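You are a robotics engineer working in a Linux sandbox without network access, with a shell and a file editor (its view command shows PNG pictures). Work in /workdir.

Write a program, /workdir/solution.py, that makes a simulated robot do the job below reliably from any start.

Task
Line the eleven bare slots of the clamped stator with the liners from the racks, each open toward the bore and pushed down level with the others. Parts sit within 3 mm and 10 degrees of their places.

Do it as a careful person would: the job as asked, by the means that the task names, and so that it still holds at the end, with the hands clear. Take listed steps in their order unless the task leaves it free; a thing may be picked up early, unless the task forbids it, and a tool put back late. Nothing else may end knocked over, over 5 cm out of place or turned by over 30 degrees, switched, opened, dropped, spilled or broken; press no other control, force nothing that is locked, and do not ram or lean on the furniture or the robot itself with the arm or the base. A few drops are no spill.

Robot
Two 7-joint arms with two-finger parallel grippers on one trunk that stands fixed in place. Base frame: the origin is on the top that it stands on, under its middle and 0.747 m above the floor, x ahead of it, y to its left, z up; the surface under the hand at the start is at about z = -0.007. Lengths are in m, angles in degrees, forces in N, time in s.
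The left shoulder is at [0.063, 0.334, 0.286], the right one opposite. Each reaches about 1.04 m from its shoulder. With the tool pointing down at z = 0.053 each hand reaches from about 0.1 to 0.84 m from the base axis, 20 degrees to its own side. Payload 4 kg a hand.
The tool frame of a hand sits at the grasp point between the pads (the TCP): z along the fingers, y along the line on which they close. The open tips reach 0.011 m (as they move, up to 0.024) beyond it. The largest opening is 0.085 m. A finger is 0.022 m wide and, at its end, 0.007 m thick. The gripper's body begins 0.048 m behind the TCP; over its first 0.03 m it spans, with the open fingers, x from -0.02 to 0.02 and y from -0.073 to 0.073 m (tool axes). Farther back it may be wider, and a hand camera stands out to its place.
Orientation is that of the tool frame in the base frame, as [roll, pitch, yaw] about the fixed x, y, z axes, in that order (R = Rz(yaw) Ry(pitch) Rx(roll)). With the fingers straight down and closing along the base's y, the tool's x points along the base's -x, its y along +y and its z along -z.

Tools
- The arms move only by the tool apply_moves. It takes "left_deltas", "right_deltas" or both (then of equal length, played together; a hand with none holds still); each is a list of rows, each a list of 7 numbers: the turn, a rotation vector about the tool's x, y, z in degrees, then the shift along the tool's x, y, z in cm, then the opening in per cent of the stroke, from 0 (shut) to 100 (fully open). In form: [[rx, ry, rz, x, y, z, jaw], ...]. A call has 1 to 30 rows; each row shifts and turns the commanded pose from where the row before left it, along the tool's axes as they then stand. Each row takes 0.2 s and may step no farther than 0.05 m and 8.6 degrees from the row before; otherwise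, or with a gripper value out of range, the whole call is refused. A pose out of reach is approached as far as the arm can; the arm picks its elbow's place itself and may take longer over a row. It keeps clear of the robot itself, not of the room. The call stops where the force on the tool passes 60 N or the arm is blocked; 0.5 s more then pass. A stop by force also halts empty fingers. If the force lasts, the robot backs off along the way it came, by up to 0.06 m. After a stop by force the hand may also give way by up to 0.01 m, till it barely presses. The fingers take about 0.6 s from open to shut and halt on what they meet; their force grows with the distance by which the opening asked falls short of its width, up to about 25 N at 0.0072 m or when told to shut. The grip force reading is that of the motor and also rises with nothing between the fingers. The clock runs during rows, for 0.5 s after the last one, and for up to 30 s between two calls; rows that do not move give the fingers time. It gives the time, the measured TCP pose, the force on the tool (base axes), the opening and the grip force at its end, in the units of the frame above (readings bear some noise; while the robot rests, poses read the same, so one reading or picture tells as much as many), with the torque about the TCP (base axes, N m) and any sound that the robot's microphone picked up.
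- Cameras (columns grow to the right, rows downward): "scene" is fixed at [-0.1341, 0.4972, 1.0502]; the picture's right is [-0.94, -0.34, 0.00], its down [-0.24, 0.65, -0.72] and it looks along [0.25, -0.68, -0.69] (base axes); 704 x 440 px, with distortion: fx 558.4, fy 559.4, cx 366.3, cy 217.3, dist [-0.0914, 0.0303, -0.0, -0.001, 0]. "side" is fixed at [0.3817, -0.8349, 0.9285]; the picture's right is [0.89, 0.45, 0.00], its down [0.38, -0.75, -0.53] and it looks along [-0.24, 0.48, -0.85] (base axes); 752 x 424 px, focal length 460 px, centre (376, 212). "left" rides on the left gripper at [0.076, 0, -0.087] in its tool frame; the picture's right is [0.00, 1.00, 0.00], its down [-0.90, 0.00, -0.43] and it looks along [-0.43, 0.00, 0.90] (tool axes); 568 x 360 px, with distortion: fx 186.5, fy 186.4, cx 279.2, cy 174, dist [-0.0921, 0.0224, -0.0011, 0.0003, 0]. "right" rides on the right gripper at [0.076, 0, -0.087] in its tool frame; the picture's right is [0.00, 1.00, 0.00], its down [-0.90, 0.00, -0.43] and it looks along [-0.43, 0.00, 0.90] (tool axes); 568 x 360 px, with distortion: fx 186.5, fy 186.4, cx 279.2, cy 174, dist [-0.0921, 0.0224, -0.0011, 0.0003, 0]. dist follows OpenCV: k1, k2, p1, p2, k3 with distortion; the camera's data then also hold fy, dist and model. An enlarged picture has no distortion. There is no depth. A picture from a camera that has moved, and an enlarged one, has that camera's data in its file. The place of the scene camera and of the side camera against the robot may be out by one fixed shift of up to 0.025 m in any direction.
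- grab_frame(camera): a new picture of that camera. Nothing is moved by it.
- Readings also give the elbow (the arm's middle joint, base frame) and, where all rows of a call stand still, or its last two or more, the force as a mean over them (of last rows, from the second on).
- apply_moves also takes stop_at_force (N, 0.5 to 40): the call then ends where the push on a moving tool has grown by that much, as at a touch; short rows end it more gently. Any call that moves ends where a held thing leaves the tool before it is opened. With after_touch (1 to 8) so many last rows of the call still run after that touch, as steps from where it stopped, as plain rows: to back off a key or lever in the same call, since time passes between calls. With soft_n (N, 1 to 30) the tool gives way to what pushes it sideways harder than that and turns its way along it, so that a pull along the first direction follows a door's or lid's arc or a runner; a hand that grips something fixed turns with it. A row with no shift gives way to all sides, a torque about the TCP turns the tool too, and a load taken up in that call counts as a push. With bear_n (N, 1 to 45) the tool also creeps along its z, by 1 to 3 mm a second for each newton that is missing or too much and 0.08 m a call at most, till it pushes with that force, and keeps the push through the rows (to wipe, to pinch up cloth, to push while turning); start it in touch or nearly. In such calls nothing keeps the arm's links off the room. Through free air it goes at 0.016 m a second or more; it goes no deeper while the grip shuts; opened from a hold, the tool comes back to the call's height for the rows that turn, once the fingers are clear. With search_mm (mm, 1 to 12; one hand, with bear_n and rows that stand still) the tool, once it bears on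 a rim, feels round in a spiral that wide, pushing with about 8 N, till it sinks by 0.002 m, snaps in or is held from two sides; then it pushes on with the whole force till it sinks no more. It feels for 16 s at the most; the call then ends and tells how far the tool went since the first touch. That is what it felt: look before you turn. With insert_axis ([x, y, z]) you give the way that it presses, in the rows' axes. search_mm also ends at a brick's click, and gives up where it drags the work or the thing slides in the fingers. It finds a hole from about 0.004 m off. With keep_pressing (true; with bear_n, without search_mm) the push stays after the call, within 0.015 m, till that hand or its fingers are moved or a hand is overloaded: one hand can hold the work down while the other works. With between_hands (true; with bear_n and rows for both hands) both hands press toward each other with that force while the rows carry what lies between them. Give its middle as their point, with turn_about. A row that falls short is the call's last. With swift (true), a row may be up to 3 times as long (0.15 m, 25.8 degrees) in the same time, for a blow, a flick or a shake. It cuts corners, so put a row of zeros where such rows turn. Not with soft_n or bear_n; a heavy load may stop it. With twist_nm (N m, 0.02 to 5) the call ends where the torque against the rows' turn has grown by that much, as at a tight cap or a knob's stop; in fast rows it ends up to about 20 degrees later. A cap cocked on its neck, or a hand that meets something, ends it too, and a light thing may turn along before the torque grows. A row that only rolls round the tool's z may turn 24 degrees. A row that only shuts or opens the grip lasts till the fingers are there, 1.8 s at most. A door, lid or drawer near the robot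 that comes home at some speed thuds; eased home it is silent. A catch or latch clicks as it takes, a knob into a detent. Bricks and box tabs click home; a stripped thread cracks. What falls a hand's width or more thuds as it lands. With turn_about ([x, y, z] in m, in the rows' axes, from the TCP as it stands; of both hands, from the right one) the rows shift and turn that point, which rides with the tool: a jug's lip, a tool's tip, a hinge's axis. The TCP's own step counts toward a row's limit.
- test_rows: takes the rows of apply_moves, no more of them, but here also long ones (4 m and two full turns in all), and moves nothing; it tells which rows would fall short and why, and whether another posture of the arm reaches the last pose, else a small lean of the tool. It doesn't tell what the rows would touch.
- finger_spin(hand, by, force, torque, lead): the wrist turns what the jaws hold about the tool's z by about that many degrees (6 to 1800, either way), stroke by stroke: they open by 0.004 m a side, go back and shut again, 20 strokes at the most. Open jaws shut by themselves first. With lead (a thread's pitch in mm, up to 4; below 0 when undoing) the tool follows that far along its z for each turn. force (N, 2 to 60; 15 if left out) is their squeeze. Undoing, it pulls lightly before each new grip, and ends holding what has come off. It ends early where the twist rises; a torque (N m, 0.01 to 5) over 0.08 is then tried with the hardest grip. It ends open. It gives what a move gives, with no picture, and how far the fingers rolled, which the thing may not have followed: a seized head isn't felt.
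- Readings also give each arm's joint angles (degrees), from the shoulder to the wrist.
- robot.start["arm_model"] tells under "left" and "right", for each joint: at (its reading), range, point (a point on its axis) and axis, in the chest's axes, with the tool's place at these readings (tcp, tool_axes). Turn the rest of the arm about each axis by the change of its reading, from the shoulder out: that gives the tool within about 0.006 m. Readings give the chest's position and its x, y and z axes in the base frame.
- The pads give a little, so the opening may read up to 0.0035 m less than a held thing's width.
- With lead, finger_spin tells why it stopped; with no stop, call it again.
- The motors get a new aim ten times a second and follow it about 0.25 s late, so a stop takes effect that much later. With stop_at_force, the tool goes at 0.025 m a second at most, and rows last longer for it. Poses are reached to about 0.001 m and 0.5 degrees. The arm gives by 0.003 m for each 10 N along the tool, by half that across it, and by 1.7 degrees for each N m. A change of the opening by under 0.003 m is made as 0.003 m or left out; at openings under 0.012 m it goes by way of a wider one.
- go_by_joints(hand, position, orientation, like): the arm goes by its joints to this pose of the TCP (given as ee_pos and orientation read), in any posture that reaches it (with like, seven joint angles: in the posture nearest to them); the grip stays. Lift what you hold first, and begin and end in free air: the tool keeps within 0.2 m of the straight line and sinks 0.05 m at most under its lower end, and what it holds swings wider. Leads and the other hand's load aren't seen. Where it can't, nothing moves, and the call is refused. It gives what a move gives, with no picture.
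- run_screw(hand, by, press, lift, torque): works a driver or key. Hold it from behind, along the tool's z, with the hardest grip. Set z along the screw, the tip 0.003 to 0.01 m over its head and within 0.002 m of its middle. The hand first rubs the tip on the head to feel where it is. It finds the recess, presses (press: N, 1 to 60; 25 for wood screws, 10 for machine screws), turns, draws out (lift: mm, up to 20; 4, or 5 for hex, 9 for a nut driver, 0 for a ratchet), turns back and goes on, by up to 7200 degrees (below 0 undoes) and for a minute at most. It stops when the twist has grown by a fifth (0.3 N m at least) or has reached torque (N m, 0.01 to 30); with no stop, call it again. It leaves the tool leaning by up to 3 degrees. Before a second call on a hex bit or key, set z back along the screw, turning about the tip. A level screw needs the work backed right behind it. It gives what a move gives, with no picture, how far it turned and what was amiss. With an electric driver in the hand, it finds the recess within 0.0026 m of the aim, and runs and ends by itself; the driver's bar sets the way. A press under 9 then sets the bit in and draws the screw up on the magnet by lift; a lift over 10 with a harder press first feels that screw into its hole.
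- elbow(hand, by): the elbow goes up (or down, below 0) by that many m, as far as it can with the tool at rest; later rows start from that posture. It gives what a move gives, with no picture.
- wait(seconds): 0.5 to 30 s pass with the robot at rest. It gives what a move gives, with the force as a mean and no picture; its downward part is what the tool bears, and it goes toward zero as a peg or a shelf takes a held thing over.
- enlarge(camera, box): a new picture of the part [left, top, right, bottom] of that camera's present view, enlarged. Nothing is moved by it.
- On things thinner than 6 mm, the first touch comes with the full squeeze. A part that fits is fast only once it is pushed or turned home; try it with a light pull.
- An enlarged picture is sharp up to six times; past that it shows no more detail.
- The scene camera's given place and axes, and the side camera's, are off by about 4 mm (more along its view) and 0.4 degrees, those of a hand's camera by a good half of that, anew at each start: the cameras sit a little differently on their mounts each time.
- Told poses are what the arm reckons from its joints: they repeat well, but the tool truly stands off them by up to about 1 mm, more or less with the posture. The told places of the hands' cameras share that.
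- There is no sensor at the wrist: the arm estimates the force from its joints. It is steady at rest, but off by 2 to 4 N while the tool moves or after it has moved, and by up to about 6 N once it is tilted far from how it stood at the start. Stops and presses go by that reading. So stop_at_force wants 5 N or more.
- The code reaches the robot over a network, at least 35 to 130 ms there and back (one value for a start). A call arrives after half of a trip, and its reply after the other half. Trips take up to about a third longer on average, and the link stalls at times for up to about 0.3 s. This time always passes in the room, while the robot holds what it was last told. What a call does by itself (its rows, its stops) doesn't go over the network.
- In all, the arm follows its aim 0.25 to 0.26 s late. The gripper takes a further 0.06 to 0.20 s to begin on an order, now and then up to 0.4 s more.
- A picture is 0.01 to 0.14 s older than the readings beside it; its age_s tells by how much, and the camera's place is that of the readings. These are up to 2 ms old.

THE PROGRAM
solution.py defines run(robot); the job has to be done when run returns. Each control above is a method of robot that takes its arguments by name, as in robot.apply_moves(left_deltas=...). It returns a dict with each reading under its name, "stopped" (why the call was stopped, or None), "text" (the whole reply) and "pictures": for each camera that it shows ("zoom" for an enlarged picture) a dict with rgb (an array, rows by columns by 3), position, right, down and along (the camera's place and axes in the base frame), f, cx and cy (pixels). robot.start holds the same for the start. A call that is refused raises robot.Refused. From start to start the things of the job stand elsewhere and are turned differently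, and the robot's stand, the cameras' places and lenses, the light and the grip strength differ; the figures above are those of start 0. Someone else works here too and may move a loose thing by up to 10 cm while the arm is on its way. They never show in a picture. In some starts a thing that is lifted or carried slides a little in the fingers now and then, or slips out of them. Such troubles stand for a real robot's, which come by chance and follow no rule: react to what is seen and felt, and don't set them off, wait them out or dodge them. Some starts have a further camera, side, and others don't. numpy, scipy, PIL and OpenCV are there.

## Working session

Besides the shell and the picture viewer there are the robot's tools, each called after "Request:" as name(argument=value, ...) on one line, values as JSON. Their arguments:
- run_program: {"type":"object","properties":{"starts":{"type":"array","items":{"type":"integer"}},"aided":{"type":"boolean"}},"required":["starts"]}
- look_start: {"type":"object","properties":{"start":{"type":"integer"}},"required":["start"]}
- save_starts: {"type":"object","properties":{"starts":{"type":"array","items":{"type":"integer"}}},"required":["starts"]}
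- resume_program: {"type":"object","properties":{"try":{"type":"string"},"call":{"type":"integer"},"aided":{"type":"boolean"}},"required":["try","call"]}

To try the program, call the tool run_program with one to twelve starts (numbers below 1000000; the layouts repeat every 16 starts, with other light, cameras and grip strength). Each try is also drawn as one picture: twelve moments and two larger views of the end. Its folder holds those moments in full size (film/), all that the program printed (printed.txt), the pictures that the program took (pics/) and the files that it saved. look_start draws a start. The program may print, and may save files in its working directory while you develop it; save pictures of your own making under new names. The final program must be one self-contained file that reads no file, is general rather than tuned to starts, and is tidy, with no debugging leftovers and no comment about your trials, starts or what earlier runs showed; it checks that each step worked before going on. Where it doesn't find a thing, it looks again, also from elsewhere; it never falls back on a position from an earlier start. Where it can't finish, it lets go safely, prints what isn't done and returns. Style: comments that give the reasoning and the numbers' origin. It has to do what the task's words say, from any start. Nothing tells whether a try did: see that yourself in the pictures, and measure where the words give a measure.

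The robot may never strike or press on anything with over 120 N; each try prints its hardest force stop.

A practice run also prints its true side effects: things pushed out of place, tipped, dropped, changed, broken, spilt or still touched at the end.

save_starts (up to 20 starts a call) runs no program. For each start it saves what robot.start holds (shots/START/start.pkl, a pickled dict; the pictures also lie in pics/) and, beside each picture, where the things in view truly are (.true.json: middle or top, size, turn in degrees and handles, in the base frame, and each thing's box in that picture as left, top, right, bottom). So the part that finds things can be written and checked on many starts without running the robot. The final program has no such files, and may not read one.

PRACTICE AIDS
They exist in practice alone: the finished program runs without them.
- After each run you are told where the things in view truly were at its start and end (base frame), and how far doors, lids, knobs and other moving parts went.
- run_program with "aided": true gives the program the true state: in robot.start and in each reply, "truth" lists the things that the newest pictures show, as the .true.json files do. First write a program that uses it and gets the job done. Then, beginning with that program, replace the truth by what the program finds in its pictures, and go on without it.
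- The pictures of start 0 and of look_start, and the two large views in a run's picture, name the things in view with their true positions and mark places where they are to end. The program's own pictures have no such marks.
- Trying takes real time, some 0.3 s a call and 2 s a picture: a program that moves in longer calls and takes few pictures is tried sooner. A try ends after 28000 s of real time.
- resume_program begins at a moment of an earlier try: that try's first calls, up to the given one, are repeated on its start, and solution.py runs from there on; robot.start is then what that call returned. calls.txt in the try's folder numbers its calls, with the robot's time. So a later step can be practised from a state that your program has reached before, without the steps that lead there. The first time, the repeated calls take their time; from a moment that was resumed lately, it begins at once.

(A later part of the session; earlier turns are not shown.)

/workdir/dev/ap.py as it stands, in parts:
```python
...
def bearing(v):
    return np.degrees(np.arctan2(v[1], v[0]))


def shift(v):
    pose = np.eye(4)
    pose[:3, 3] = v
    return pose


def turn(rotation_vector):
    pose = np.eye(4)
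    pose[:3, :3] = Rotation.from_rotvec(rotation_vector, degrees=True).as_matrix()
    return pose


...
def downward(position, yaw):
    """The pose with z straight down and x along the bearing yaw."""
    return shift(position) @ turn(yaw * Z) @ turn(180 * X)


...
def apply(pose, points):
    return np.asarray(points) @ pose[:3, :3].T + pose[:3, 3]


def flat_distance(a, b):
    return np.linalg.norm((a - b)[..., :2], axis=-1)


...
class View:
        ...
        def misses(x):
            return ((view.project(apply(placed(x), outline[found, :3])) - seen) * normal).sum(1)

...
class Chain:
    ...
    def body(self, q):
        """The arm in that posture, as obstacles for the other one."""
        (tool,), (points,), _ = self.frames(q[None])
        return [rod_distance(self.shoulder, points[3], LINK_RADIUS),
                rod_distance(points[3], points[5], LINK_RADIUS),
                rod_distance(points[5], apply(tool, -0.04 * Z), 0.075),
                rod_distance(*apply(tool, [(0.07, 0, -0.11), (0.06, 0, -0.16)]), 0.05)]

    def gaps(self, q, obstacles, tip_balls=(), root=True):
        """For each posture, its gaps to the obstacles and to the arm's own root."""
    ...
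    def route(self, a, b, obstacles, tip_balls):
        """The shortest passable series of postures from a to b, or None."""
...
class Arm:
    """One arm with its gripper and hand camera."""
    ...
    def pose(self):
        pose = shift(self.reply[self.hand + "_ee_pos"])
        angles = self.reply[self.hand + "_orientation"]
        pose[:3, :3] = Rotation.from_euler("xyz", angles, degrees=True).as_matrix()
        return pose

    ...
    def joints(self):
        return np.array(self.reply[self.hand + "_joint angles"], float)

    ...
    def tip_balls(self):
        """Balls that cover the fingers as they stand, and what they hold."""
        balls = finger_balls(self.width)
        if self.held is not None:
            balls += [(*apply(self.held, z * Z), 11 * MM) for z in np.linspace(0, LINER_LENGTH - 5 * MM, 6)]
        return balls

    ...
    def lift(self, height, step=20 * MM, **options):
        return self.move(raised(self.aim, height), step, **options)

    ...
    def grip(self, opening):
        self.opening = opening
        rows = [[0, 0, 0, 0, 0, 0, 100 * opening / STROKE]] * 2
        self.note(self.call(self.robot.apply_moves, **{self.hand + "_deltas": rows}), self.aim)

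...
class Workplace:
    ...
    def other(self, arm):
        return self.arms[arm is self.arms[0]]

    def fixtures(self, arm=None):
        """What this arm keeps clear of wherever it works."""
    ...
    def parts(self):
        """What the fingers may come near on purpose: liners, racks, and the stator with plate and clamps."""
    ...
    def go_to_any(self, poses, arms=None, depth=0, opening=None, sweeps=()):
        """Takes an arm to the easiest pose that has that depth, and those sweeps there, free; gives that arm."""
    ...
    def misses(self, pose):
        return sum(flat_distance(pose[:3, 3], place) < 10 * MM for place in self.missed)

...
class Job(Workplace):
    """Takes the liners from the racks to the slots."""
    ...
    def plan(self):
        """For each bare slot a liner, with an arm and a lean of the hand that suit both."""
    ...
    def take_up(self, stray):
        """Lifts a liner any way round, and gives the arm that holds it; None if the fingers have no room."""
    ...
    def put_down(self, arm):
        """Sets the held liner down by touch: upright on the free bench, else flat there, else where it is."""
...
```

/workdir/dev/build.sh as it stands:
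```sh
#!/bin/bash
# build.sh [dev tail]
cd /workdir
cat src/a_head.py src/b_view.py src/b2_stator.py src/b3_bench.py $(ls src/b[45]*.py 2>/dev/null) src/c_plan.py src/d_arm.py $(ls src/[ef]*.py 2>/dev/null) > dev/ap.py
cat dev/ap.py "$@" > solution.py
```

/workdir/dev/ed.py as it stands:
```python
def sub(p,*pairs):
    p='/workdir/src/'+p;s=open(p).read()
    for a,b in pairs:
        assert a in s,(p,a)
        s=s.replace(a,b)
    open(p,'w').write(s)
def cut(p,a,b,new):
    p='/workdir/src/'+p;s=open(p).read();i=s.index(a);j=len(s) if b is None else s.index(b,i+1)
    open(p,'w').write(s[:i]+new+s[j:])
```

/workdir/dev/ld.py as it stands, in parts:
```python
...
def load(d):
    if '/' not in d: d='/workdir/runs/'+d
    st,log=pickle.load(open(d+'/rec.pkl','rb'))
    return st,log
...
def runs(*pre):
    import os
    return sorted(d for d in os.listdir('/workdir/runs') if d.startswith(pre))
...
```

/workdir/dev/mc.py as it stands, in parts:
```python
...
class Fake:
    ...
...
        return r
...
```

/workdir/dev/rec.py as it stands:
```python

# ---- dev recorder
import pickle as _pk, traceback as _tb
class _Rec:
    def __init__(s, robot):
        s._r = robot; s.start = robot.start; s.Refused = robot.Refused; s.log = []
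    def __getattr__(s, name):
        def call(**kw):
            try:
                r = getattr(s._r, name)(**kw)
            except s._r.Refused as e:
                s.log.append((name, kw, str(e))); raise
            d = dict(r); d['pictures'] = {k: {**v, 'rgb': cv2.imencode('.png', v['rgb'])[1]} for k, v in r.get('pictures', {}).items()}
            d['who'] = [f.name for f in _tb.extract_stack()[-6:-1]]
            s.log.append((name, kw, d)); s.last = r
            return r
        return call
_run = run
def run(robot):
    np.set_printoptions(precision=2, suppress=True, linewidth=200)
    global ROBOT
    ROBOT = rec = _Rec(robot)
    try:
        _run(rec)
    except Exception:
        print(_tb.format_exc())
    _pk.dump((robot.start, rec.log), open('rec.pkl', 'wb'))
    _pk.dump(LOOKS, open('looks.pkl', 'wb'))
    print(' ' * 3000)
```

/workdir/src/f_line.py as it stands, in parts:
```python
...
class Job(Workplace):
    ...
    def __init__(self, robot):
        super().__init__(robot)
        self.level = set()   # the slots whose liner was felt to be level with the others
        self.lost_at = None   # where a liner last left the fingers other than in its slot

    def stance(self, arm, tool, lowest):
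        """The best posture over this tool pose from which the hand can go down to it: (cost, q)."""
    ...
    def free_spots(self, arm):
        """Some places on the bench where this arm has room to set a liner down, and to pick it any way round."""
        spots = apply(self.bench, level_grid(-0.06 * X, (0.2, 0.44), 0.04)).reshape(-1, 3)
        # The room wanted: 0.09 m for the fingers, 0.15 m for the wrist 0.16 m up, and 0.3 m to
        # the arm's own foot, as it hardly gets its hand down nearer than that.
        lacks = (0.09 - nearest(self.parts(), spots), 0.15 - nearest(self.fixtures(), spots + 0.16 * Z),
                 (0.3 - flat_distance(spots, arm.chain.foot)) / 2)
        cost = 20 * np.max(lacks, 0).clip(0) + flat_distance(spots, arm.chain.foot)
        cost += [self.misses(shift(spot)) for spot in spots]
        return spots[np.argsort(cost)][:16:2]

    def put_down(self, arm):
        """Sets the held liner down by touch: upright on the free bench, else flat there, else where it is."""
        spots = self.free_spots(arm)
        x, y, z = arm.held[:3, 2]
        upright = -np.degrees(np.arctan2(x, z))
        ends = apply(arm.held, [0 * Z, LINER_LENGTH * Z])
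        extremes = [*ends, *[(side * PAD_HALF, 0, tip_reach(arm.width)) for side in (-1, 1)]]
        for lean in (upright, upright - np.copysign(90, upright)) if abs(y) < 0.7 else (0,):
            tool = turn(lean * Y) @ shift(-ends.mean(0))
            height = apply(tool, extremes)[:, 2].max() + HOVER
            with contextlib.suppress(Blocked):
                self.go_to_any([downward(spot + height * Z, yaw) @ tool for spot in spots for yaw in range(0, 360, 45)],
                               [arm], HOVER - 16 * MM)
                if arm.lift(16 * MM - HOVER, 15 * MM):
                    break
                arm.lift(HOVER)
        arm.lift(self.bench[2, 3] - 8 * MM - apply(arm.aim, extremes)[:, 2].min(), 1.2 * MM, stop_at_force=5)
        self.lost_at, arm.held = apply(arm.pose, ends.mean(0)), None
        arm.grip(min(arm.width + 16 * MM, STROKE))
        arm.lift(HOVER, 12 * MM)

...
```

View /workdir/pics/m.png

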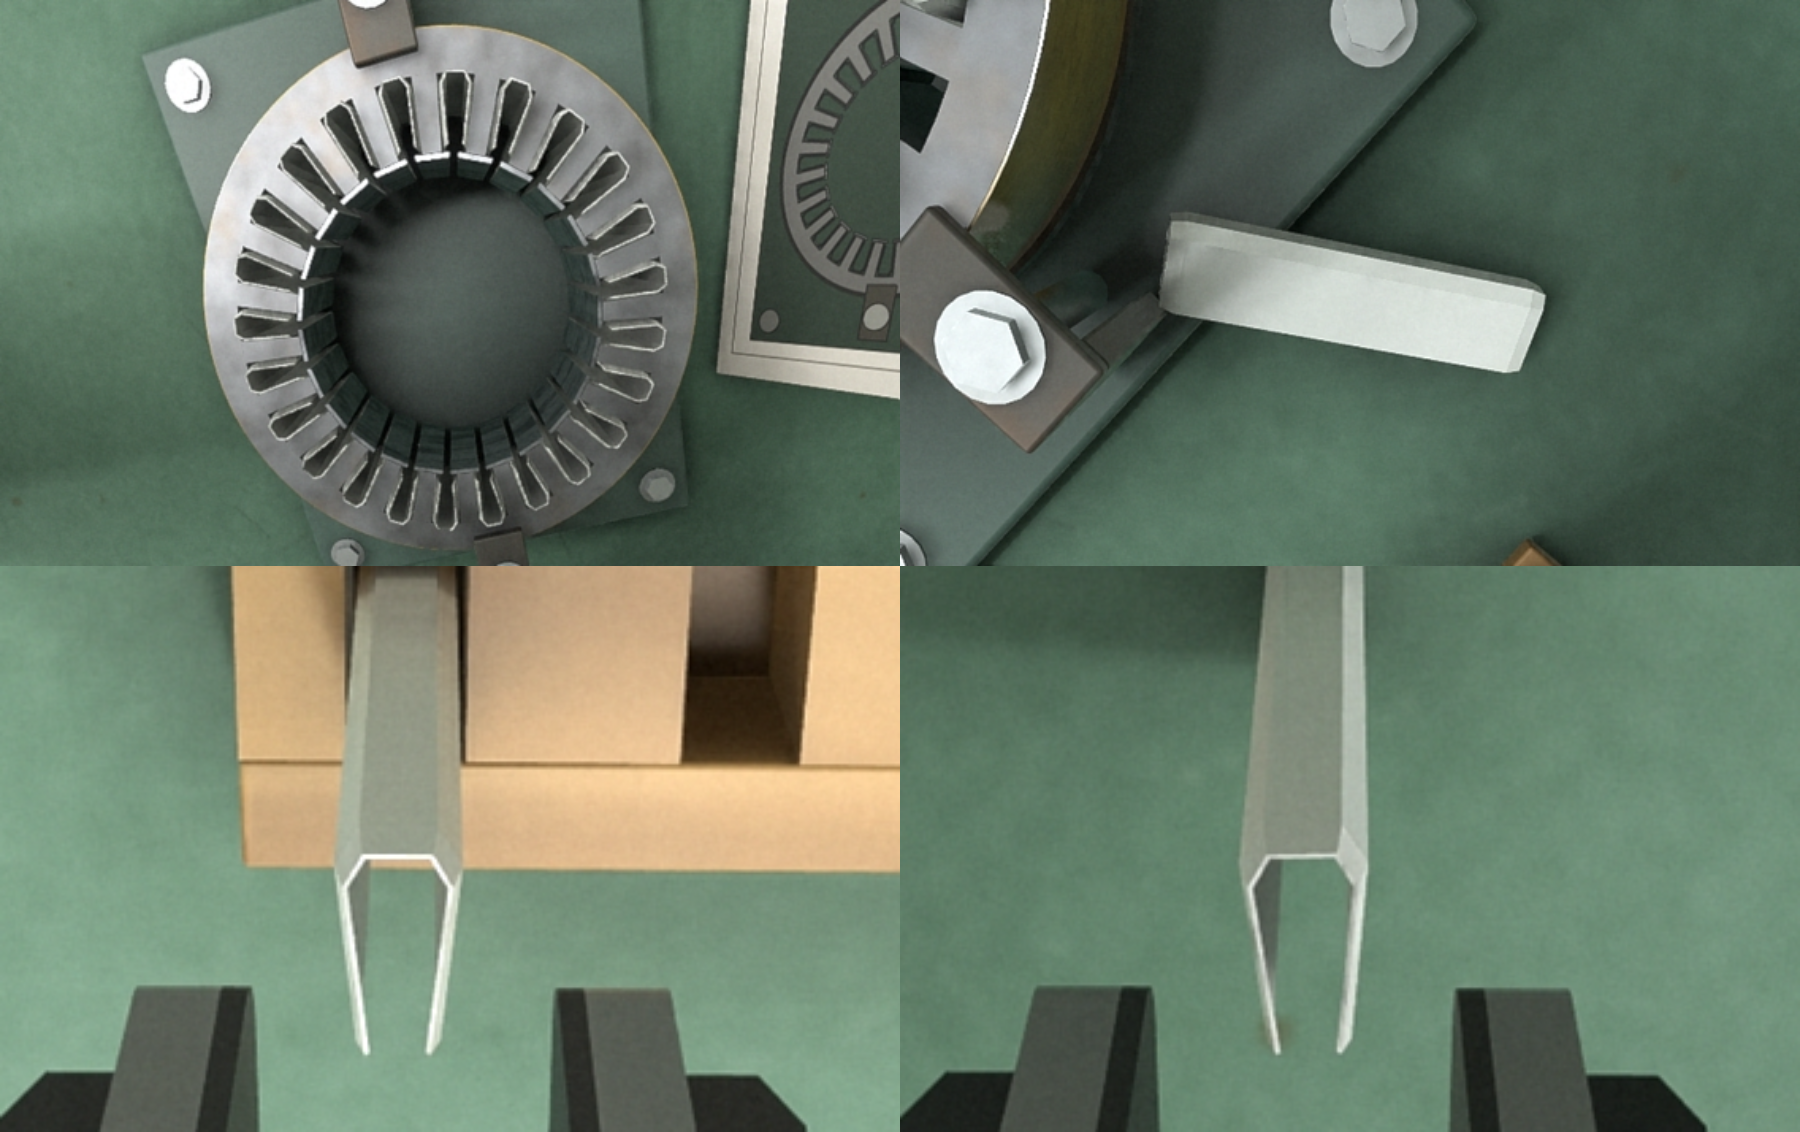

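```bash
cd /workdir; cat dev/drop.py | head -40; dev/build.sh dev/tr.py dev/drop.py dev/rec.py
```

```text
# ---- dev: practise the recovery by letting go of some liners on the way
_travel, _count = Job.travel, [0]
def travel(self, arm, q):
    if arm.held is not None and _inspect.stack()[1].function == 'line_slots':
        _count[0] += 1
        if _count[0] in (2, 6, 10):
            t = min(1, np.random.default_rng(int(abs(arm.pose[0, 3]) * 1e5)).uniform(0.45, 1.25)); a = arm.joints
            with contextlib.suppress(Blocked): _travel(self, arm, a + max(0, t - .15) * (q - a))
            arm.held = None; arm.opening = 0.016
            arm.move(arm.chain.frames((a + t * (q - a))[None])[0][0], 10 * MM)
            raise Setback('practice drop', arm.pose[:3, 3])
    _travel(self, arm, q)
Job.travel = travel
```

Request:
run_program(starts=[700007,700009,700011,700014], aided=true)

```text
start 700007: the program ran to its end; ended at 4119 s after 1848 calls; force stops 0; side effects: none; picture: runs/036_start700007/film.png
truly, at the start (base frame, m): short slot liner middle [0.515, 0.412, 0.04], turned -137.0 degrees; short slot liner middle [0.492, 0.39, 0.04], turned -137.0 degrees; short slot liner middle [0.468, 0.367, 0.04], turned -137.0 degrees; short slot liner middle [0.445, 0.345, 0.04], turned -137.0 degrees; short slot liner middle [0.422, 0.323, 0.04], turned -137.0 degrees; short slot liner middle [0.399, 0.301, 0.04], turned -137.0 degrees; short slot liner middle [0.193, -0.073, 0.04], turned -158.0 degrees; short slot liner middle [0.164, -0.085, 0.04], turned -158.0 degrees; short slot liner middle [0.134, -0.097, 0.04], turned -158.0 degrees; short slot liner middle [0.104, -0.108, 0.04], turned -158.0 degrees; short slot liner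 middle [0.075, -0.12, 0.04], turned -158.0 degrees; lining leaflet middle [0.495, 0.035, 0.127], turned -127.0 degrees; long liner rack middle [0.457, 0.356, 0.009], turned -137.0 degrees; red fibre washer middle [0.688, 0.59, 0.012], turned -131.0 degrees; yellow capacitor middle [0.725, 0.557, 0.032], turned -131.0 degrees; black spacer middle [0.72, 0.628, 0.016], turned -131.0 degrees
truly, at the end (base frame, m): short slot liner middle [0.333, 0.156, 0.044], turned -70.0 degrees; short slot liner middle [0.326, 0.169, 0.044], turned 126.0 degrees; short slot liner middle [0.337, 0.141, 0.044], turned -86.0 degrees; short slot liner middle [0.336, 0.126, 0.044], turned -101.0 degrees; short slot liner middle [-0.05, 0.149, -0.002], turned 1.0 degrees; short slot liner middle [0.323, 0.099, 0.044], turned -130.0 degrees; short slot liner middle [0.312, 0.089, 0.044], turned -146.0 degrees; short slot liner middle [0.298, 0.082, 0.044], turned -161.0 degrees; short slot liner middle [0.331, 0.112, 0.044], turned 63.0 degrees; short slot liner middle [0.268, 0.08, 0.044], turned 170.0 degrees; short slot liner middle [0.254, 0.085, 0.044], turned 154.0 degrees; end shield bolt middle [-0.512, 0.221, 0.223], turned 62.0 degrees; end shield bolt middle [-0.548, 0.256, 0.223], turned 57.0 degrees; short liner rack middle [0.134, -0.097, 0.009], turned -158.0 degrees; lining leaflet middle [0.497, 0.033, 0.127], turned -127.0 degrees

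start 700009: the program ran to its end; ended at 1955 s after 898 calls; force stops 0; side effects: none; picture: runs/036_start700009/film.png
truly, at the start (base frame, m): short slot liner middle [0.496, 0.265, 0.041], turned -156.0 degrees; short slot liner middle [0.466, 0.252, 0.041], turned -156.0 degrees; short slot liner middle [0.437, 0.239, 0.041], turned -156.0 degrees; short slot liner middle [0.408, 0.226, 0.041], turned -156.0 degrees; short slot liner middle [0.379, 0.213, 0.041], turned -156.0 degrees; short slot liner middle [0.35, 0.2, 0.041], turned -156.0 degrees; short slot liner middle [0.084, -0.061, 0.041], turned -130.0 degrees; short slot liner middle [0.063, -0.086, 0.041], turned -130.0 degrees; short slot liner middle [0.043, -0.11, 0.041], turned -130.0 degrees; short slot liner middle [0.022, -0.134, 0.041], turned -130.0 degrees; short slot liner middle [0.001, -0.159, 0.041], turned -130.0 degrees; lining leaflet middle [0.5, 0.015, 0.127], turned -145.0 degrees; red fibre washer middle [0.685, 0.501, 0.012], turned -136.0 degrees; yellow capacitor middle [0.72, 0.465, 0.033], turned -136.0 degrees; black spacer middle [0.721, 0.536, 0.017], turned -136.0 degrees; white spinner nut middle [0.756, 0.5, 0.016], turned -136.0 degrees
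truly, at the end (base frame, m): short slot liner middle [0.295, 0.086, 0.045], turned -91.0 degrees; short slot liner middle [0.251, 0.031, 0.045], turned 15.0 degrees; short slot liner middle [0.286, 0.057, 0.045], turned -120.0 degrees; short slot liner middle [0.292, 0.071, 0.045], turned -105.0 degrees; short slot liner middle [0.293, 0.101, 0.045], turned -76.0 degrees; short slot liner middle [0.277, 0.046, 0.045], turned -137.0 degrees; short slot liner middle [0.287, 0.115, 0.045], turned -59.0 degrees; short slot liner middle [0.236, 0.029, 0.045], turned 179.0 degrees; short slot liner middle [0.265, 0.036, 0.045], turned -148.0 degrees; short slot liner middle [0.222, 0.032, 0.045], turned 164.0 degrees; short slot liner middle [0.207, 0.038, 0.045], turned 150.0 degrees

start 700011: the program ran to its end; ended at 1715 s after 808 calls; force stops 0; side effects: none; picture: runs/036_start700011/film.png
truly, at the start (base frame, m): short slot liner middle [0.038, 0.112, 0.038], turned -30.0 degrees; short slot liner middle [0.066, 0.096, 0.038], turned -30.0 degrees; short slot liner middle [0.094, 0.08, 0.038], turned -30.0 degrees; short slot liner middle [0.121, 0.064, 0.038], turned -30.0 degrees; short slot liner middle [0.149, 0.048, 0.038], turned -30.0 degrees; short slot liner middle [0.177, 0.032, 0.038], turned -30.0 degrees; short slot liner middle [0.392, -0.277, 0.038], turned -59.0 degrees; short slot liner middle [0.409, -0.304, 0.038], turned -59.0 degrees; short slot liner middle [0.425, -0.331, 0.038], turned -59.0 degrees; short slot liner middle [0.442, -0.359, 0.038], turned -59.0 degrees; short slot liner middle [0.458, -0.386, 0.038], turned -59.0 degrees; lining leaflet middle [0.476, 0.027, 0.125], turned -31.0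 degrees; short liner rack middle [0.425, -0.331, 0.007], turned -59.0 degrees
truly, at the end (base frame, m): short slot liner middle [0.237, -0.111, 0.042], turned -147.0 degrees; short slot liner middle [0.25, -0.105, 0.042], turned 18.0 degrees; short slot liner middle [0.265, -0.103, 0.042], turned 4.0 degrees; short slot liner middle [0.28, -0.103, 0.042], turned -12.0 degrees; short slot liner middle [0.316, -0.129, 0.042], turned -57.0 degrees; short slot liner middle [0.307, -0.117, 0.042], turned -42.0 degrees; short slot liner middle [0.294, -0.109, 0.042], turned -27.0 degrees; short slot liner middle [0.323, -0.142, 0.042], turned -72.0 degrees; short slot liner middle [0.326, -0.157, 0.042], turned -87.0 degrees; short slot liner middle [0.324, -0.172, 0.042], turned -104.0 degrees; short slot liner middle [0.319, -0.186, 0.042], turned -117.0 degrees; yellow capacitor middle [-0.142, 0.297, 0.03], turned -42.0 degrees

start 700014: the program ran to its end; ended at 1511 s after 723 calls; force stops 0; side effects: none; picture: runs/036_start700014/film.png
truly, at the start (base frame, m): short slot liner middle [0.226, -0.032, 0.04], turned -56.0 degrees; short slot liner middle [0.244, -0.058, 0.04], turned -56.0 degrees; short slot liner middle [0.262, -0.085, 0.04], turned -56.0 degrees; short slot liner middle [0.28, -0.111, 0.04], turned -56.0 degrees; short slot liner middle [0.298, -0.138, 0.04], turned -56.0 degrees; short slot liner middle [0.316, -0.164, 0.04], turned -56.0 degrees; short slot liner middle [0.227, -0.603, 0.04], turned -74.0 degrees; short slot liner middle [0.236, -0.634, 0.04], turned -74.0 degrees; short slot liner middle [0.245, -0.665, 0.04], turned -74.0 degrees; short slot liner middle [0.253, -0.696, 0.04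], turned -74.0 degrees; short slot liner middle [0.262, -0.726, 0.04], turned -74.0 degrees; short liner rack middle [0.245, -0.665, 0.009], turned -74.0 degrees; long liner rack middle [0.271, -0.098, 0.009], turned -56.0 degrees; yellow capacitor middle [0.375, 0.236, 0.032], turned -94.0 degrees; lining leaflet middle [0.491, -0.324, 0.127], turned -97.0 degrees; long brass nut middle [0.425, 0.232, 0.012], turned -94.0 degrees
truly, at the end (base frame, m): short slot liner middle [0.284, -0.314, 0.044], turned -20.0 degrees; short slot liner middle [0.298, -0.32, 0.044], turned -35.0 degrees; short slot liner middle [0.276, -0.424, 0.044], turned -169.0 degrees; short slot liner middle [0.318, -0.343, 0.044], turned -64.0 degrees; short slot liner middle [0.29, -0.42, 0.044], turned -154.0 degrees; short slot liner middle [0.323, -0.372, 0.044], turned -95.0 degrees; short slot liner middle [0.322, -0.357, 0.044], turned -79.0 degrees; short slot liner middle [0.32, -0.387, 0.044], turned -109.0 degrees; short slot liner middle [0.309, -0.33, 0.044], turned -49.0 degrees; short slot liner middle [0.313, -0.4, 0.044], turned -125.0 degrees; short slot liner middle [0.303, -0.411, 0.044], turned -139.0 degrees; lining leaflet middle [0.498, -0.321, 0.127], turned -96.0 degrees
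```

```bash
cd /workdir; dev/build.sh; cmp solution.py dev/good_034.py && echo clean-restored; grep -E 'Setback|took|put |dragged|stray [0-9]+ [0-9] 0\.[3-9]|Not done|!!' runs/036_start700007/printed.txt | grep -v slid | cut -c1-165 | head -70
```

```text
clean-restored
   !! 59 108.2 move<travel<line_slots<work None [0.5, 1.1, -0.6] 0.0158 [ 0.1  0.3 -0.6] thud
Setback: practice drop.
  stray 96 4 0.73 [388.05 117.85  10.1 ] tilt 72.6 (array([ 0.95,  0.15, -2.1 ]), 105)
  stray 105 4 0.77 [387.99 117.37   9.26] tilt 70.5 (array([ 1.01,  0.63, -1.26]), 105)
  took 111 right 0.0169 15.0 [-0.87 -0.47  0.11]
   !! 116 232.4 move<lift<put_down<g stopped in row 15 (right hand): the force on the tool changed by [-1.5, 0.8, -0.7] 0.0169 [-0.4  1.  10.1] 
  put 118 7.0 [-0.26 -0.2   0.01]
  stray 143 4 0.77 [-49.78 149.29  -0.17] tilt 90.0 (array([-0.22, -1.29, -1.83]), 90)
  stray 155 4 0.95 [-49.6  149.19   0.26] tilt 90.0 (array([-0.4 , -1.19, -2.26]), 90)
  took 163 right 0.0173 15.0 [-0.97 -0.    0.26]
   !! 166 367.5 move<lift<put_down<g stopped in row 15 (right hand): the force on the tool changed by [0.0, 1.4, 3.1] 0.0173 [0.4 0.  8.7] 
  put 168 15.0 [-0.26 -0.2   0.01]
  stray 189 4 0.77 [-51.04 149.56   1.36] tilt 90.0 (array([ 0.04, -0.56, -3.36]), 90)
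  stray 200 4 0.99 [-50.33 150.13   0.32] tilt 90.0 (array([-0.67, -1.13, -2.32]), 90)
  took 208 right 0.0169 15.0 [-0.97 -0.    0.25]
   !! 211 475.5 move<lift<put_down<g stopped in row 15 (right hand): the force on the tool changed by [-1.6, 0.0, 0.3] 0.0169 [ 0.1 -0.2  9. ] 
  put 213 15.0 [-0.26 -0.2   0.01]
  stray 235 4 0.76 [-51.27 151.06   1.03] tilt 90.0 (array([ 0.27, -1.06, -3.03]), 90)
  stray 245 4 0.95 [-51.04 151.13   1.21] tilt 90.0 (array([ 0.04, -1.13, -3.21]), 90)
  took 253 right 0.0173 15.0 [-0.97 -0.    0.26]
   !! 256 583.6 move<lift<put_down<g stopped in row 15 (right hand): the force on the tool changed by [0.0, -0.2, 0.2] 0.0173 [-0.1 -0.6  9.4] 
  put 258 15.0 [-0.26 -0.2   0.01]
Setback: a fallen liner could not be stood up.
   !! 360 750.0 move<travel<line_slots<work None [0.0, -1.1, -0.5] 0.0158 [-0.5  0.7  0.2] thud
Setback: practice drop.
  stray 400 4 0.62 [297.42  20.9   14.3 ] tilt 65.5 (array([-0.42,  0.1 , -3.3 ]), 109)
  stray 408 4 0.91 [297.66  20.49  13.19] tilt 69.2 (array([-0.66,  0.51, -2.19]), 109)
  took 415 left 0.0173 30.0 [ 0.88 -0.47  0.09]
   !! 418 874.9 move<lift<put_down<g stopped in row 15 (left hand): the held thing left the tool; the [-0.1, -0.2, 2.1] 0.013 [-0.1 -0.3  8.7] 
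Setback: a liner slipped out of the fingers.
   !! 503 1025.1 move<travel<line_slots<work None [2.5, 0.2, -0.8] 0.0158 [-0.3 -0.2  0.4] thud
Setback: practice drop.
  stray 541 4 0.83 [471.87 224.39   5.38] tilt 90.0 (array([ 1.13,  0.61, -2.38]), 90)
  stray 549 4 0.73 [472.54 226.03   1.66] tilt 90.0 (array([ 0.46, -1.03,  1.34]), 90)
  took 557 right 0.0094 45.0 [0.7  0.   0.71]
   !! 562 1149.9 move<lift<put_down<g stopped in row 19 (right hand): the force on the tool changed by [-2.4, -0.5, 0.5] 0.0094 [0.  1.3 8.8] 
  put 564 45.0 [-0.26  0.28  0.04]
  stray 576 4 0.57 [403.43 564.2    2.68] tilt 90.0 (array([1.57, 0.8 , 0.32]), 90)
  stray 584 4 0.8 [404.8  564.99   6.61] tilt 90.0 (array([ 0.2 ,  0.01, -3.61]), 90)
  took 591 left 0.0094 45.0 [ 0.71 -0.    0.71]
   !! 595 1233.8 move<lift<put_down<g stopped in row 16 (left hand): the force on the tool changed by  [0.8, -1.9, 1.0] 0.0094 [0.7 1.7 8.7] 
  put 597 45.0 [-0.14  0.24  0.04]
  stray 607 4 0.39 [250.32 521.53  45.53] tilt 30.6 (array([  8.68,  -3.53, -13.53]), 180)
  stray 667 4 0.34 [353.36 156.88  96.17] tilt 53.3 (array([-16.36, -15.88, -52.17]), 0)
  stray 687 4 0.66 [-51.04 150.55   0.92] tilt 90.0 (array([ 0.04, -0.55, -2.92]), 90)
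  stray 700 4 0.92 [-50.95 150.62   1.93] tilt 90.0 (array([-0.05, -0.62, -3.93]), 90)
  took 709 right 0.0169 15.0 [-0.97  0.    0.26]
   !! 712 1517.7 move<lift<put_down<g stopped in row 14 (right hand): the force on the tool changed by [-0.6, 2.2, 0.1] 0.0169 [-0.  -0.7 10.2] 
  put 714 15.0 [-0.26 -0.2   0.01]
  stray 741 4 0.77 [-51.27 150.94   1.06] tilt 90.0 (array([ 0.27, -0.94, -3.06]), 90)
  stray 753 4 0.95 [-50.37 151.51   0.21] tilt 90.0 (array([-0.63, -1.51, -2.21]), 90)
  took 761 right 0.0169 15.0 [-0.97 -0.    0.26]
   !! 764 1656.4 move<lift<put_down<g stopped in row 15 (right hand): the force on the tool changed by [0.3, 0.7, 1.1] 0.0169 [-0.3 -0.1  9.1] 
  put 766 15.0 [-0.26 -0.2   0.01]
  stray 787 4 0.77 [-51.57 150.84   1.14] tilt 90.0 (array([ 0.57, -0.84, -3.14]), 90)
  stray 797 4 0.94 [-50.81 151.2   -0.1 ] tilt 90.0 (array([-0.19, -1.2 , -1.9 ]), 90)
  took 805 right 0.0169 15.0 [-0.97  0.    0.26]
   !! 808 1762.2 move<lift<put_down<g stopped in row 17 (right hand): the force on the tool changed by [0.8, 0.9, -0.2] 0.0173 [-0.4 -0.2  8.6] 
  put 810 15.0 [-0.26 -0.2   0.01]
  stray 831 4 0.78 [-51.81 150.59   1.25] tilt 90.0 (array([-0.19, -1.59, -3.25]), 90)
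  stray 841 4 0.97 [-51.15 151.15   0.61] tilt 90.0 (array([-0.85, -2.15, -2.61]), 90)
  took 849 right 0.0169 15.0 [-0.97  0.    0.26]
   !! 852 1867.4 move<lift<put_down<g stopped in row 15 (right hand): the force on the tool changed by [-1.4, 0.4, 0.8] 0.0169 [-0.3 -0.1  9.1] 
  put 854 15.0 [-0.26 -0.2   0.01]
Setback: a fallen liner could not be stood up.
  stray 1007 4 0.72 [-51.89 150.49   2.49] tilt 90.0 (array([ 0.89, -0.49, -4.49]), 90)
  stray 1020 4 0.93 [-51.25 150.71   1.59] tilt 90.0 (array([ 0.25, -0.71, -3.59]), 90)
  took 1029 right 0.0169 15.0 [-0.97 -0.    0.26]
   !! 1032 2215.1 move<lift<put_down<g stopped in row 15 (right hand): the force on the tool changed by [-0.4, -0.8, 1.5] 0.0169 [-0.3 -0.2 10. ] 
  put 1034 15.0 [-0.26 -0.2   0.01]
```

```bash
cd /workdir/dev; python - <<'E'
from ld import *
np.set_printoptions(precision=1,suppress=True,linewidth=200)
for d in runs('036'):
    st,log=load(d);last=None;n=0
    for i,e in enumerate(log):
        r=e[2]
        if not isinstance(r,dict): continue
        T=[t for t in r.get('truth',[]) if 'leaflet' in t['name']]
        if T:
            c=np.array(T[0]['centre'])
            if last is not None and np.linalg.norm(c-last[1])>.0012 and n<5:
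                n+=1;print(d,last[0],i,e[0],r.get('who',[])[-6:],(c-last[1])*1e3,str(r.get('stopped'))[:40])
            last=(i,c)
E
```

```text
036_start700007 109 110 apply_moves ['g', 'take_up', 'pinch', 'grip', 'call'] [ 2. -2.  0.] None
036_start700014 295 296 apply_moves ['g', 'take_up', 'pinch', 'grip', 'call'] [3. 2. 0.] None
036_start700014 572 573 apply_moves ['g', 'take_up', 'pinch', 'grip', 'call'] [1. 1. 0.] None
```

```bash
cd /workdir/dev; sed -n 1,60p mc.py
```

```text
import os; os.environ['OMP_NUM_THREADS']=os.environ['OPENBLAS_NUM_THREADS']='1'
import sys,io,time,types,traceback
from ld import load,runs,pickle
import ap
from ap import *
from multiprocessing import Pool
if not os.path.exists('/tmp/lay.pkl'):
    LAY={}
    for d in runs('015','016','017','018','019','020','022','023'):
        k=int(d[9:])%16
        if not os.path.exists(f'/workdir/runs/{d}/looks.pkl'): continue
        J=[{**l['job'],'liners':l['job']['liners']+[l['loc']['liner']]} for l in pickle.load(open(f'/workdir/runs/{d}/looks.pkl','rb')) if l['who']=='pick' and len(l['job'].get('liners',[]))==10]
        if J and k not in LAY:
            st=load(d)[0]; st['pictures']={h:st['pictures'][h] for h in('left','right')}; LAY[k]=(st,J[0])
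    pickle.dump(LAY,open('/tmp/lay.pkl','wb'))
LAY=pickle.load(open('/tmp/lay.pkl','rb'))
class Refused(Exception): pass
class Fake:
    Refused=Refused
    def __init__(s,st):
        s.start=st; s.ch={h:Chain(st,h) for h in('left','right')}; s.q={h:np.array(st[h+'_joint angles']) for h in s.ch}; s.w={h:.085 for h in s.ch}; s.n=0
    def reply(s,stop=None):
        r={'stopped':stop}; s.n+=1
        for h in s.ch:
            P=s.ch[h].frames(s.q[h][None])[0][0]
            r[h+'_ee_pos']=P[:3,3]; r[h+'_orientation']=Rotation.from_matrix(P[:3,:3]).as_euler('xyz',degrees=True); r[h+'_joint angles']=s.q[h]; r[h+'_grip_width']=max(s.w[h],.0092)
        return r
    def go_by_joints(s,hand,like,**k): s.q[hand]=np.array(like); return s.reply()
    def apply_moves(s,left_deltas=None,right_deltas=None,**k):
        h='left' if left_deltas else 'right'; rows=np.array(left_deltas or right_deltas); P=s.ch[h].frames(s.q[h][None])[0][0]
        if k.get('stop_at_force')==8 and abs(rows[0,3:6]).max()<.13: rows=rows*[1,1,1,.36,.36,.36,1]
        for r in rows: P=P@shift(r[3:6]/100)@turn(r[:3])
        q,ok=s.ch[h].follow(s.q[h][None],P)
        if np.linalg.norm((s.ch[h].frames(q)[0][0]-P)[:3,3])<.002: s.q[h]=q[0].clip(*s.ch[h].limits.T)
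        s.w[h]=rows[-1,6]*.00085
        return s.reply()
def scene(seed):
    rng=np.random.default_rng(seed); K=sorted(LAY); st,j=LAY[K[seed%len(K)]]
    for _ in range(2000):
        B=shift(np.r_[rng.choice([-.05,0,0,.05],2),0])@j['bench']@turn(rng.normal(0,4)*Z)
        def frm(o): return B@np.linalg.inv(o['bench'])
        o=[LAY[rng.choice(K)][1] for _ in range(3)]
        leaf=frm(o[2])@o[2]['leaflet']; racks=[];liners=[]
        for i in(0,1):
            r,l=o[i]['racks'][i]; racks.append((frm(o[i])@r,l)); liners+=[frm(o[i])@x for x in o[i]['liners'] if flat_distance(x[:3,3],r[:3,3])<.11]
        feet=np.array([(0,0,0),(.063,.334,0),(.063,-.334,0)])
        obs=[box_distance(r,(.03,l/2,1)) for r,l in racks]+[box_distance(B,(.095,.11,1)),leaflet_distance(leaf)]
        fb=apply(np.linalg.inv(B),feet)
        if nearest(obs,feet).min()>.068 and fb[:,0].min()>-.33 and fb[:,1].min()>-.62 and fb[:,0].max()<.25: return st,B,leaf,racks,liners
def one(seed):
    sc=scene(seed)
    if sc is None: return seed,0,'skip'
    st,B,leaf,racks,liners=sc; S=raised(B,STACK_HEIGHT); bare=set(SLOTS_TO_LINE)
    Arm.look=lambda s,p:None; Arm.calibrate=lambda s:True; ap.colour_cast=lambda v:1
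    ap.spot_stator=lambda *a:(1,S); ap.locate_stator=lambda *a:(S,1)
    ap.lined_scores=lambda *a:np.array([-.5 if (k+12)%24-12 in bare else .8 for k in range(24)])
    ap.locate_leaflet=lambda *a:(leaf,1); ap.spot_rack=lambda v,b,side:(1,*racks[side>0])
    ap.spot_rims=lambda v,p,*a:[l.copy() for l in liners if flat_distance(l[:3,3],p[:3,3])<.08]
    def standing(v,l):
        liners[:]=[x for x in liners if flat_distance(x[:3,3],l[:3,3])>.005]; return l,1
```

```bash
cd /workdir/dev; cat > t94.py <<'E'
import re
src=open('mc.py').read().split('def one(seed)')[0]
exec(src)
np.set_printoptions(precision=2,suppress=True,linewidth=220)
def mk(k):
    st,j=LAY[k]; job=Job(Fake(st))
    for a in('stator','bench','leaflet','racks','liners'): setattr(job,a,j[a])
    return job
def trial(arg):
    # a liner held flat at a small lean: how many set-downs till it stands?
    k,h,lean=arg; job=mk(k); arm=job.arms[h]
    for a in job.arms: a.lift(max(0,.42-a.aim[2,3])); job.go_to_any([downward((.25,.2 if a.hand=='left' else -.2,.45),0)],[a])
    arm.grip(.013); arm.reply[arm.hand+'_grip_width']=.017
    arm.held=shift(.0175*Z)@turn((90-lean)*Y)@shift(-.038*Z); out=[]
    for n in range(4):
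        held=arm.held; lift=arm.lift; poses=[]
        def l(hh,*a,**kw):
            if kw.get('stop_at_force')==5: hh+=.011
            r=lift(hh,*a,**kw); poses.append(arm.pose); return r
        arm.lift=l; job.put_down(arm); del arm.lift
        L=poses[-2]@held@shift(.038*Z); out.append(tuple(job.lost_at[:2].round(2).tolist()))
        if abs(L[2,2])>.95:
            job.liners=[downward(L[:3,3]+.038*Z,bearing(L[:,0])+90*(k%4))]; job.bare=[0]
            return arg,n+1,bool(job.plan()),out
        arm=job.take_up(L)
        if arm is None: return arg,-1,False,out
    return arg,9,False,out
Arm.pinch=lambda s:(s.grip(.005),True)[1]
def note(s,reply,aim): s.reply=reply; s.aim=aim; return True
Arm.note=note
R=Pool(2).map(trial,[(k,h,l) for k in sorted(LAY) for h in(0,1) for l in(7,45)],1)
import collections
print(collections.Counter((r[0][2],r[1],r[2]) for r in R))
for r in R:
    if r[1]>(2 if r[0][2]==7 else 1) or r[1]<0: print(r)
E
time python t94.py
```

```text
Counter({(7, 2, True): 31, (45, 1, True): 31, (7, 2, False): 1, (45, 1, False): 1})
real	1m23.197s
user	2m25.407s
sys	0m0.458s
```

```bash
cd /workdir/dev; python - <<'E'
from ed import *
sub('f_line.py',('''        cost += [self.misses(shift(spot)) for spot in spots]
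''','''        # A spot that was used before may be the very reason why the liner has to be moved again.
        cost += 0.5 * sum(flat_distance(spots, place) < 0.1 for place in self.used)
'''),
('''        self.lost_at = None   # where a liner last left the fingers other than in its slot
''','''        self.lost_at = None   # where a liner last left the fingers other than in its slot
        self.used = []   # the places where liners were set down
'''),
('''        self.lost_at, arm.held = apply(arm.pose, ends.mean(0)), None
''','''        self.lost_at, arm.held = apply(arm.pose, ends.mean(0)), None
        self.used.append(self.lost_at)
'''))
E
./build.sh; python t94.py; python - <<'E'
from ld import *
np.set_printoptions(precision=1,suppress=True,linewidth=200)
# outcome of every set-down that was meant to be upright
for d in runs('036','022','023','025','026','032'):
    st,log=load(d);out=[]
    for i,e in enumerate(log[:-2]):
        r=e[2]
        if isinstance(r,dict) and r.get('who',[])[-4:].count('put_down') and 'grip' in r['who'] and r.get('truth'):
            h='left' if 'left_deltas' in e[1] else 'right';p=np.array(r[h+'_ee_pos'])
            def t(r):
                T=[t for t in r.get('truth',[]) if 'slot liner' in t['name']]
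                if not T: return -1
                t=min(T,key=lambda t:np.linalg.norm((t['centre']-p)));return min(t['tilt'],180-t['tilt']) if np.linalg.norm((t['centre']-p)[:2])<.12 else -1
            out.append((i,round(log[i-1][2][h+'_grip_width']*1e3),t(log[i-2][2]),t(log[i-1][2]),t(log[i+1][2])))
    print(d,[o for o in out if o[2]<45])
E
```

```text
Counter({(7, 2, True): 31, (45, 1, True): 31, (45, 1, False): 1, (7, 9, False): 1})
((11, 0, 7), 9, False, [(-0.08, -0.19), (-0.08, -0.19), (-0.08, -0.19), (-0.08, -0.19)])
022_start12 [(221, 17, 1, 1, 0), (305, 9, 6, 6, 90), (376, 16, 2, 2, 0), (591, 9, 0, 0, 0), (840, 16, 1, 1, 0)]
022_start42 [(201, 17, 0, 1, 0), (648, 17, 0, 1, 0), (792, 17, 3, 3, 0), (891, 17, 2, 2, 0)]
022_start43 [(185, 17, 0, 0, 0), (319, 9, 1, 1, 0), (459, 9, 7, 7, 0)]
022_start47 [(146, 17, 0, 0, 0), (357, 17, 0, 0, 0), (504, 17, 1, 1, 0)]
023_start56 [(153, 17, 0, 0, 0), (298, 9, 0, 1, 0)]
023_start57 [(493, 17, 1, 1, 0), (742, 17, 1, 0, 0), (960, 17, 1, 1, 0), (1069, 16, 1, 1, 0)]
023_start61 [(329, 9, 0, 0, 0), (436, 9, 1, 1, 0), (601, 9, 1, 1, 0)]
023_start62 [(155, 9, 1, 0, 0), (434, 16, 1, 0, 0)]
025_start62 [(124, 16, 2, 3, 0)]
026_start62 [(125, 16, 0, 0, 0)]
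032_start900012 [(36, 9, 0, 0, 0), (49, 9, 0, 0, 0), (62, 17, 0, 0, 0), (75, 9, 0, 0, 0)]
032_start900020 [(37, 9, 0, 0, 0), (50, 9, 0, 0, 0), (65, 16, 0, 0, 0), (78, 9, 0, 0, 0), (239, 9, 0, 0, 0)]
036_start700007 [(563, 9, 0, 2, 0), (596, 9, 0, 0, 0)]
036_start700009 [(315, 9, 0, 0, 0), (345, 17, 1, 0, 0), (625, 9, 0, 1, 0), (763, 17, 1, 0, 0)]
036_start700011 [(270, 9, 1, 0, 0), (432, 9, 0, 0, 0), (589, 9, 1, 1, 0), (777, 9, 0, 0, 0)]
036_start700014 [(155, 16, 1, 1, 0), (493, 9, 1, 1, 0), (617, 16, 1, 1, 0)]
```

```bash
cd /workdir/dev; cat > t95.py <<'E'
exec(open('t94.py').read().split('R=Pool')[0])
fs,ga,tv=Job.free_spots,Job.go_to_any,Job.travel
def f(s,arm):
    r=fs(s,arm);print(arm.hand,r[:,:2].round(2).tolist());return r
def g(s,poses,*a,**k):
    N[0]=0
    try: r=ga(s,poses,*a,**k);print('  ok',sys._getframe(1).f_code.co_name,r.hand,r.joints.round(),np.degrees(np.arccos(-r.pose[2,2])).round());return r
    except Blocked: 
        if N[0] or sys._getframe(1).f_code.co_name=='put_down': print('  blocked',sys._getframe(1).f_code.co_name,N)
        raise
N=[0]
def t(s,*a):
    N[0]+=1;return tv(s,*a)
Job.free_spots,Job.go_to_any,Job.travel=f,g,t
print(trial((11,0,7)))
E
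python t95.py
```

```text
  ok trial left [ 31. -11.  -2.  90.  -0. 101. -33.] 0.0
  ok trial right [ 38. -11.   3.  90.   0. 101. -35.] 0.0
left [[-0.11, -0.16], [0.27, -0.4], [0.57, -0.24], [0.32, -0.4], [0.3, -0.43], [0.57, -0.3], [0.33, -0.45], [-0.08, -0.19]]
  blocked put_down [0]
  ok put_down left [ 89.  37. -24.  86.  14.  53.  20.] 7.0
  ok take_up left [ 57.  41. -49. 117.  63.  -2. -16.] 45.0
left [[0.27, -0.4], [0.57, -0.24], [0.32, -0.4], [0.3, -0.43], [0.57, -0.3], [0.33, -0.45], [0.63, -0.3], [0.6, -0.33]]
  blocked put_down [13]
  blocked put_down [13]
  ok take_up left [ 91.  30.   2. 118.  84. -31. -48.] 45.0
left [[0.27, -0.4], [0.57, -0.24], [0.32, -0.4], [0.3, -0.43], [0.57, -0.3], [0.33, -0.45], [0.63, -0.3], [0.6, -0.33]]
  blocked put_down [14]
  blocked put_down [14]
  ok take_up left [ 91.  30.   2. 118.  84. -31. -48.] 45.0
left [[0.27, -0.4], [0.57, -0.24], [0.32, -0.4], [0.3, -0.43], [0.57, -0.3], [0.33, -0.45], [0.63, -0.3], [0.6, -0.33]]
  blocked put_down [13]
  blocked put_down [14]
  ok take_up left [ 91.  30.   2. 118.  84. -31. -48.] 45.0
((11, 0, 7), 9, False, [(-0.08, -0.19), (-0.08, -0.19), (-0.08, -0.19), (-0.08, -0.19)])
```

```bash
cd /workdir/dev; cat > t96.py <<'E'
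exec(open('t94.py').read().split('R=Pool')[0])
tv=Job.travel;N=[0]
def t(s,arm,q):
    try: return tv(s,arm,q)
    except Blocked:
        N[0]+=1
        if N[0]<6:
            o=s.other(arm);F=s.fixtures(arm)+s.parts();B=o.chain.body(o.joints)
            print(arm.hand,arm.joints.round(),arm.pose[:3,3],'->',q.round(),'other',o.pose[:3,3],'alone',arm.chain.route(arm.joints,q,F,arm.tip_balls()) is not None,'bare',arm.chain.route(arm.joints,q,F) is not None,
              arm.chain.gaps(np.array([arm.joints,q]),F,arm.tip_balls()).min(1)*1e3,arm.chain.gaps(np.array([arm.joints,q]),B,arm.tip_balls()).min(1)*1e3)
        raise
Job.travel=t
trial((11,0,7))
E
python t96.py
```

```text
Traceback (most recent call last):
  File "/workdir/dev/t96.py", line 4, in t
    try: return tv(s,arm,q)
                ~~^^^^^^^^^
  File "/workdir/dev/ap.py", line 970, in travel
    raise Blocked(f"no free way for the {arm.hand} arm")
ap.Blocked: no free way for the left arm

During handling of the above exception, another exception occurred:

Traceback (most recent call last):
  File "/workdir/dev/t96.py", line 13, in <module>
    trial((11,0,7))
    ~~~~~^^^^^^^^^^
  File "<string>", line 25, in trial
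  File "/workdir/dev/ap.py", line 1341, in take_up
    arm = self.go_to_any([raised(pose, HOVER) for pose in poses], None, HOVER - 9 * MM, opening)
  File "/workdir/dev/ap.py", line 1009, in go_to_any
    self.travel(arm, q)
    ~~~~~~~~~~~^^^^^^^^
  File "/workdir/dev/t96.py", line 9, in t
    print(arm.hand,arm.joints.round(),arm.pose[:3,3],'->',q.round(),'other',o.pose[:3,3],'alone',arm.chain.route(arm.joints,q,F,arm.tip_balls()) is not None,'bare',arm.chain.route(arm.joints,q,F) is not None,
                                                                                                                                                                    ~~~~~~~~~~~~~~~^^^^^^^^^^^^^^^^
TypeError: Chain.route() missing 1 required positional argument: 'tip_balls'
```

```bash
cd /workdir/dev; sed -i 's/route(arm.joints,q,F) is/route(arm.joints,q,F,()) is/; s/N\[0\]<6/N[0]<14 and N[0]%3==1/' t96.py; python t96.py
```

```text
left [ 88.  37. -25.  86.  14.  54.  20.] [-0.08 -0.19  0.16] -> [ 91.  30.   2. 118.  84. -31. -47.] other [ 0.42 -0.33  0.45] alone False bare False [60.1  53.88] [78.8  89.97]
left [ 88.  37. -25.  86.  14.  54.  20.] [-0.08 -0.19  0.16] -> [ 70.  34. -27. 117.  85. -16. -43.] other [ 0.42 -0.33  0.45] alone False bare False [60.1  53.88] [78.8  89.97]
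left [ 58.  40. -46. 117.  75.  -3. -29.] [-0.09 -0.2   0.16] -> [ 62.  46.  21.  87. 112. -10.  56.] other [ 0.42 -0.33  0.45] alone False bare False [ 53.92 100.2 ] [ 89.77 147.23]
left [ 58.  40. -46. 117.  75.  -3. -29.] [-0.09 -0.2   0.16] -> [ 43.  52. -19.  75.  65.  20. 119.] other [ 0.37 -0.51  0.45] alone False bare False [ 53.92 117.94] [ 89.77 229.03]
left [ 58.  40. -46. 117.  75.  -3. -29.] [-0.09 -0.2   0.16] -> [ 44.  56. -18.  64.  51.  22. 135.] other [ 0.37 -0.51  0.45] alone False bare False [ 53.92 123.84] [ 89.77 228.79]
```

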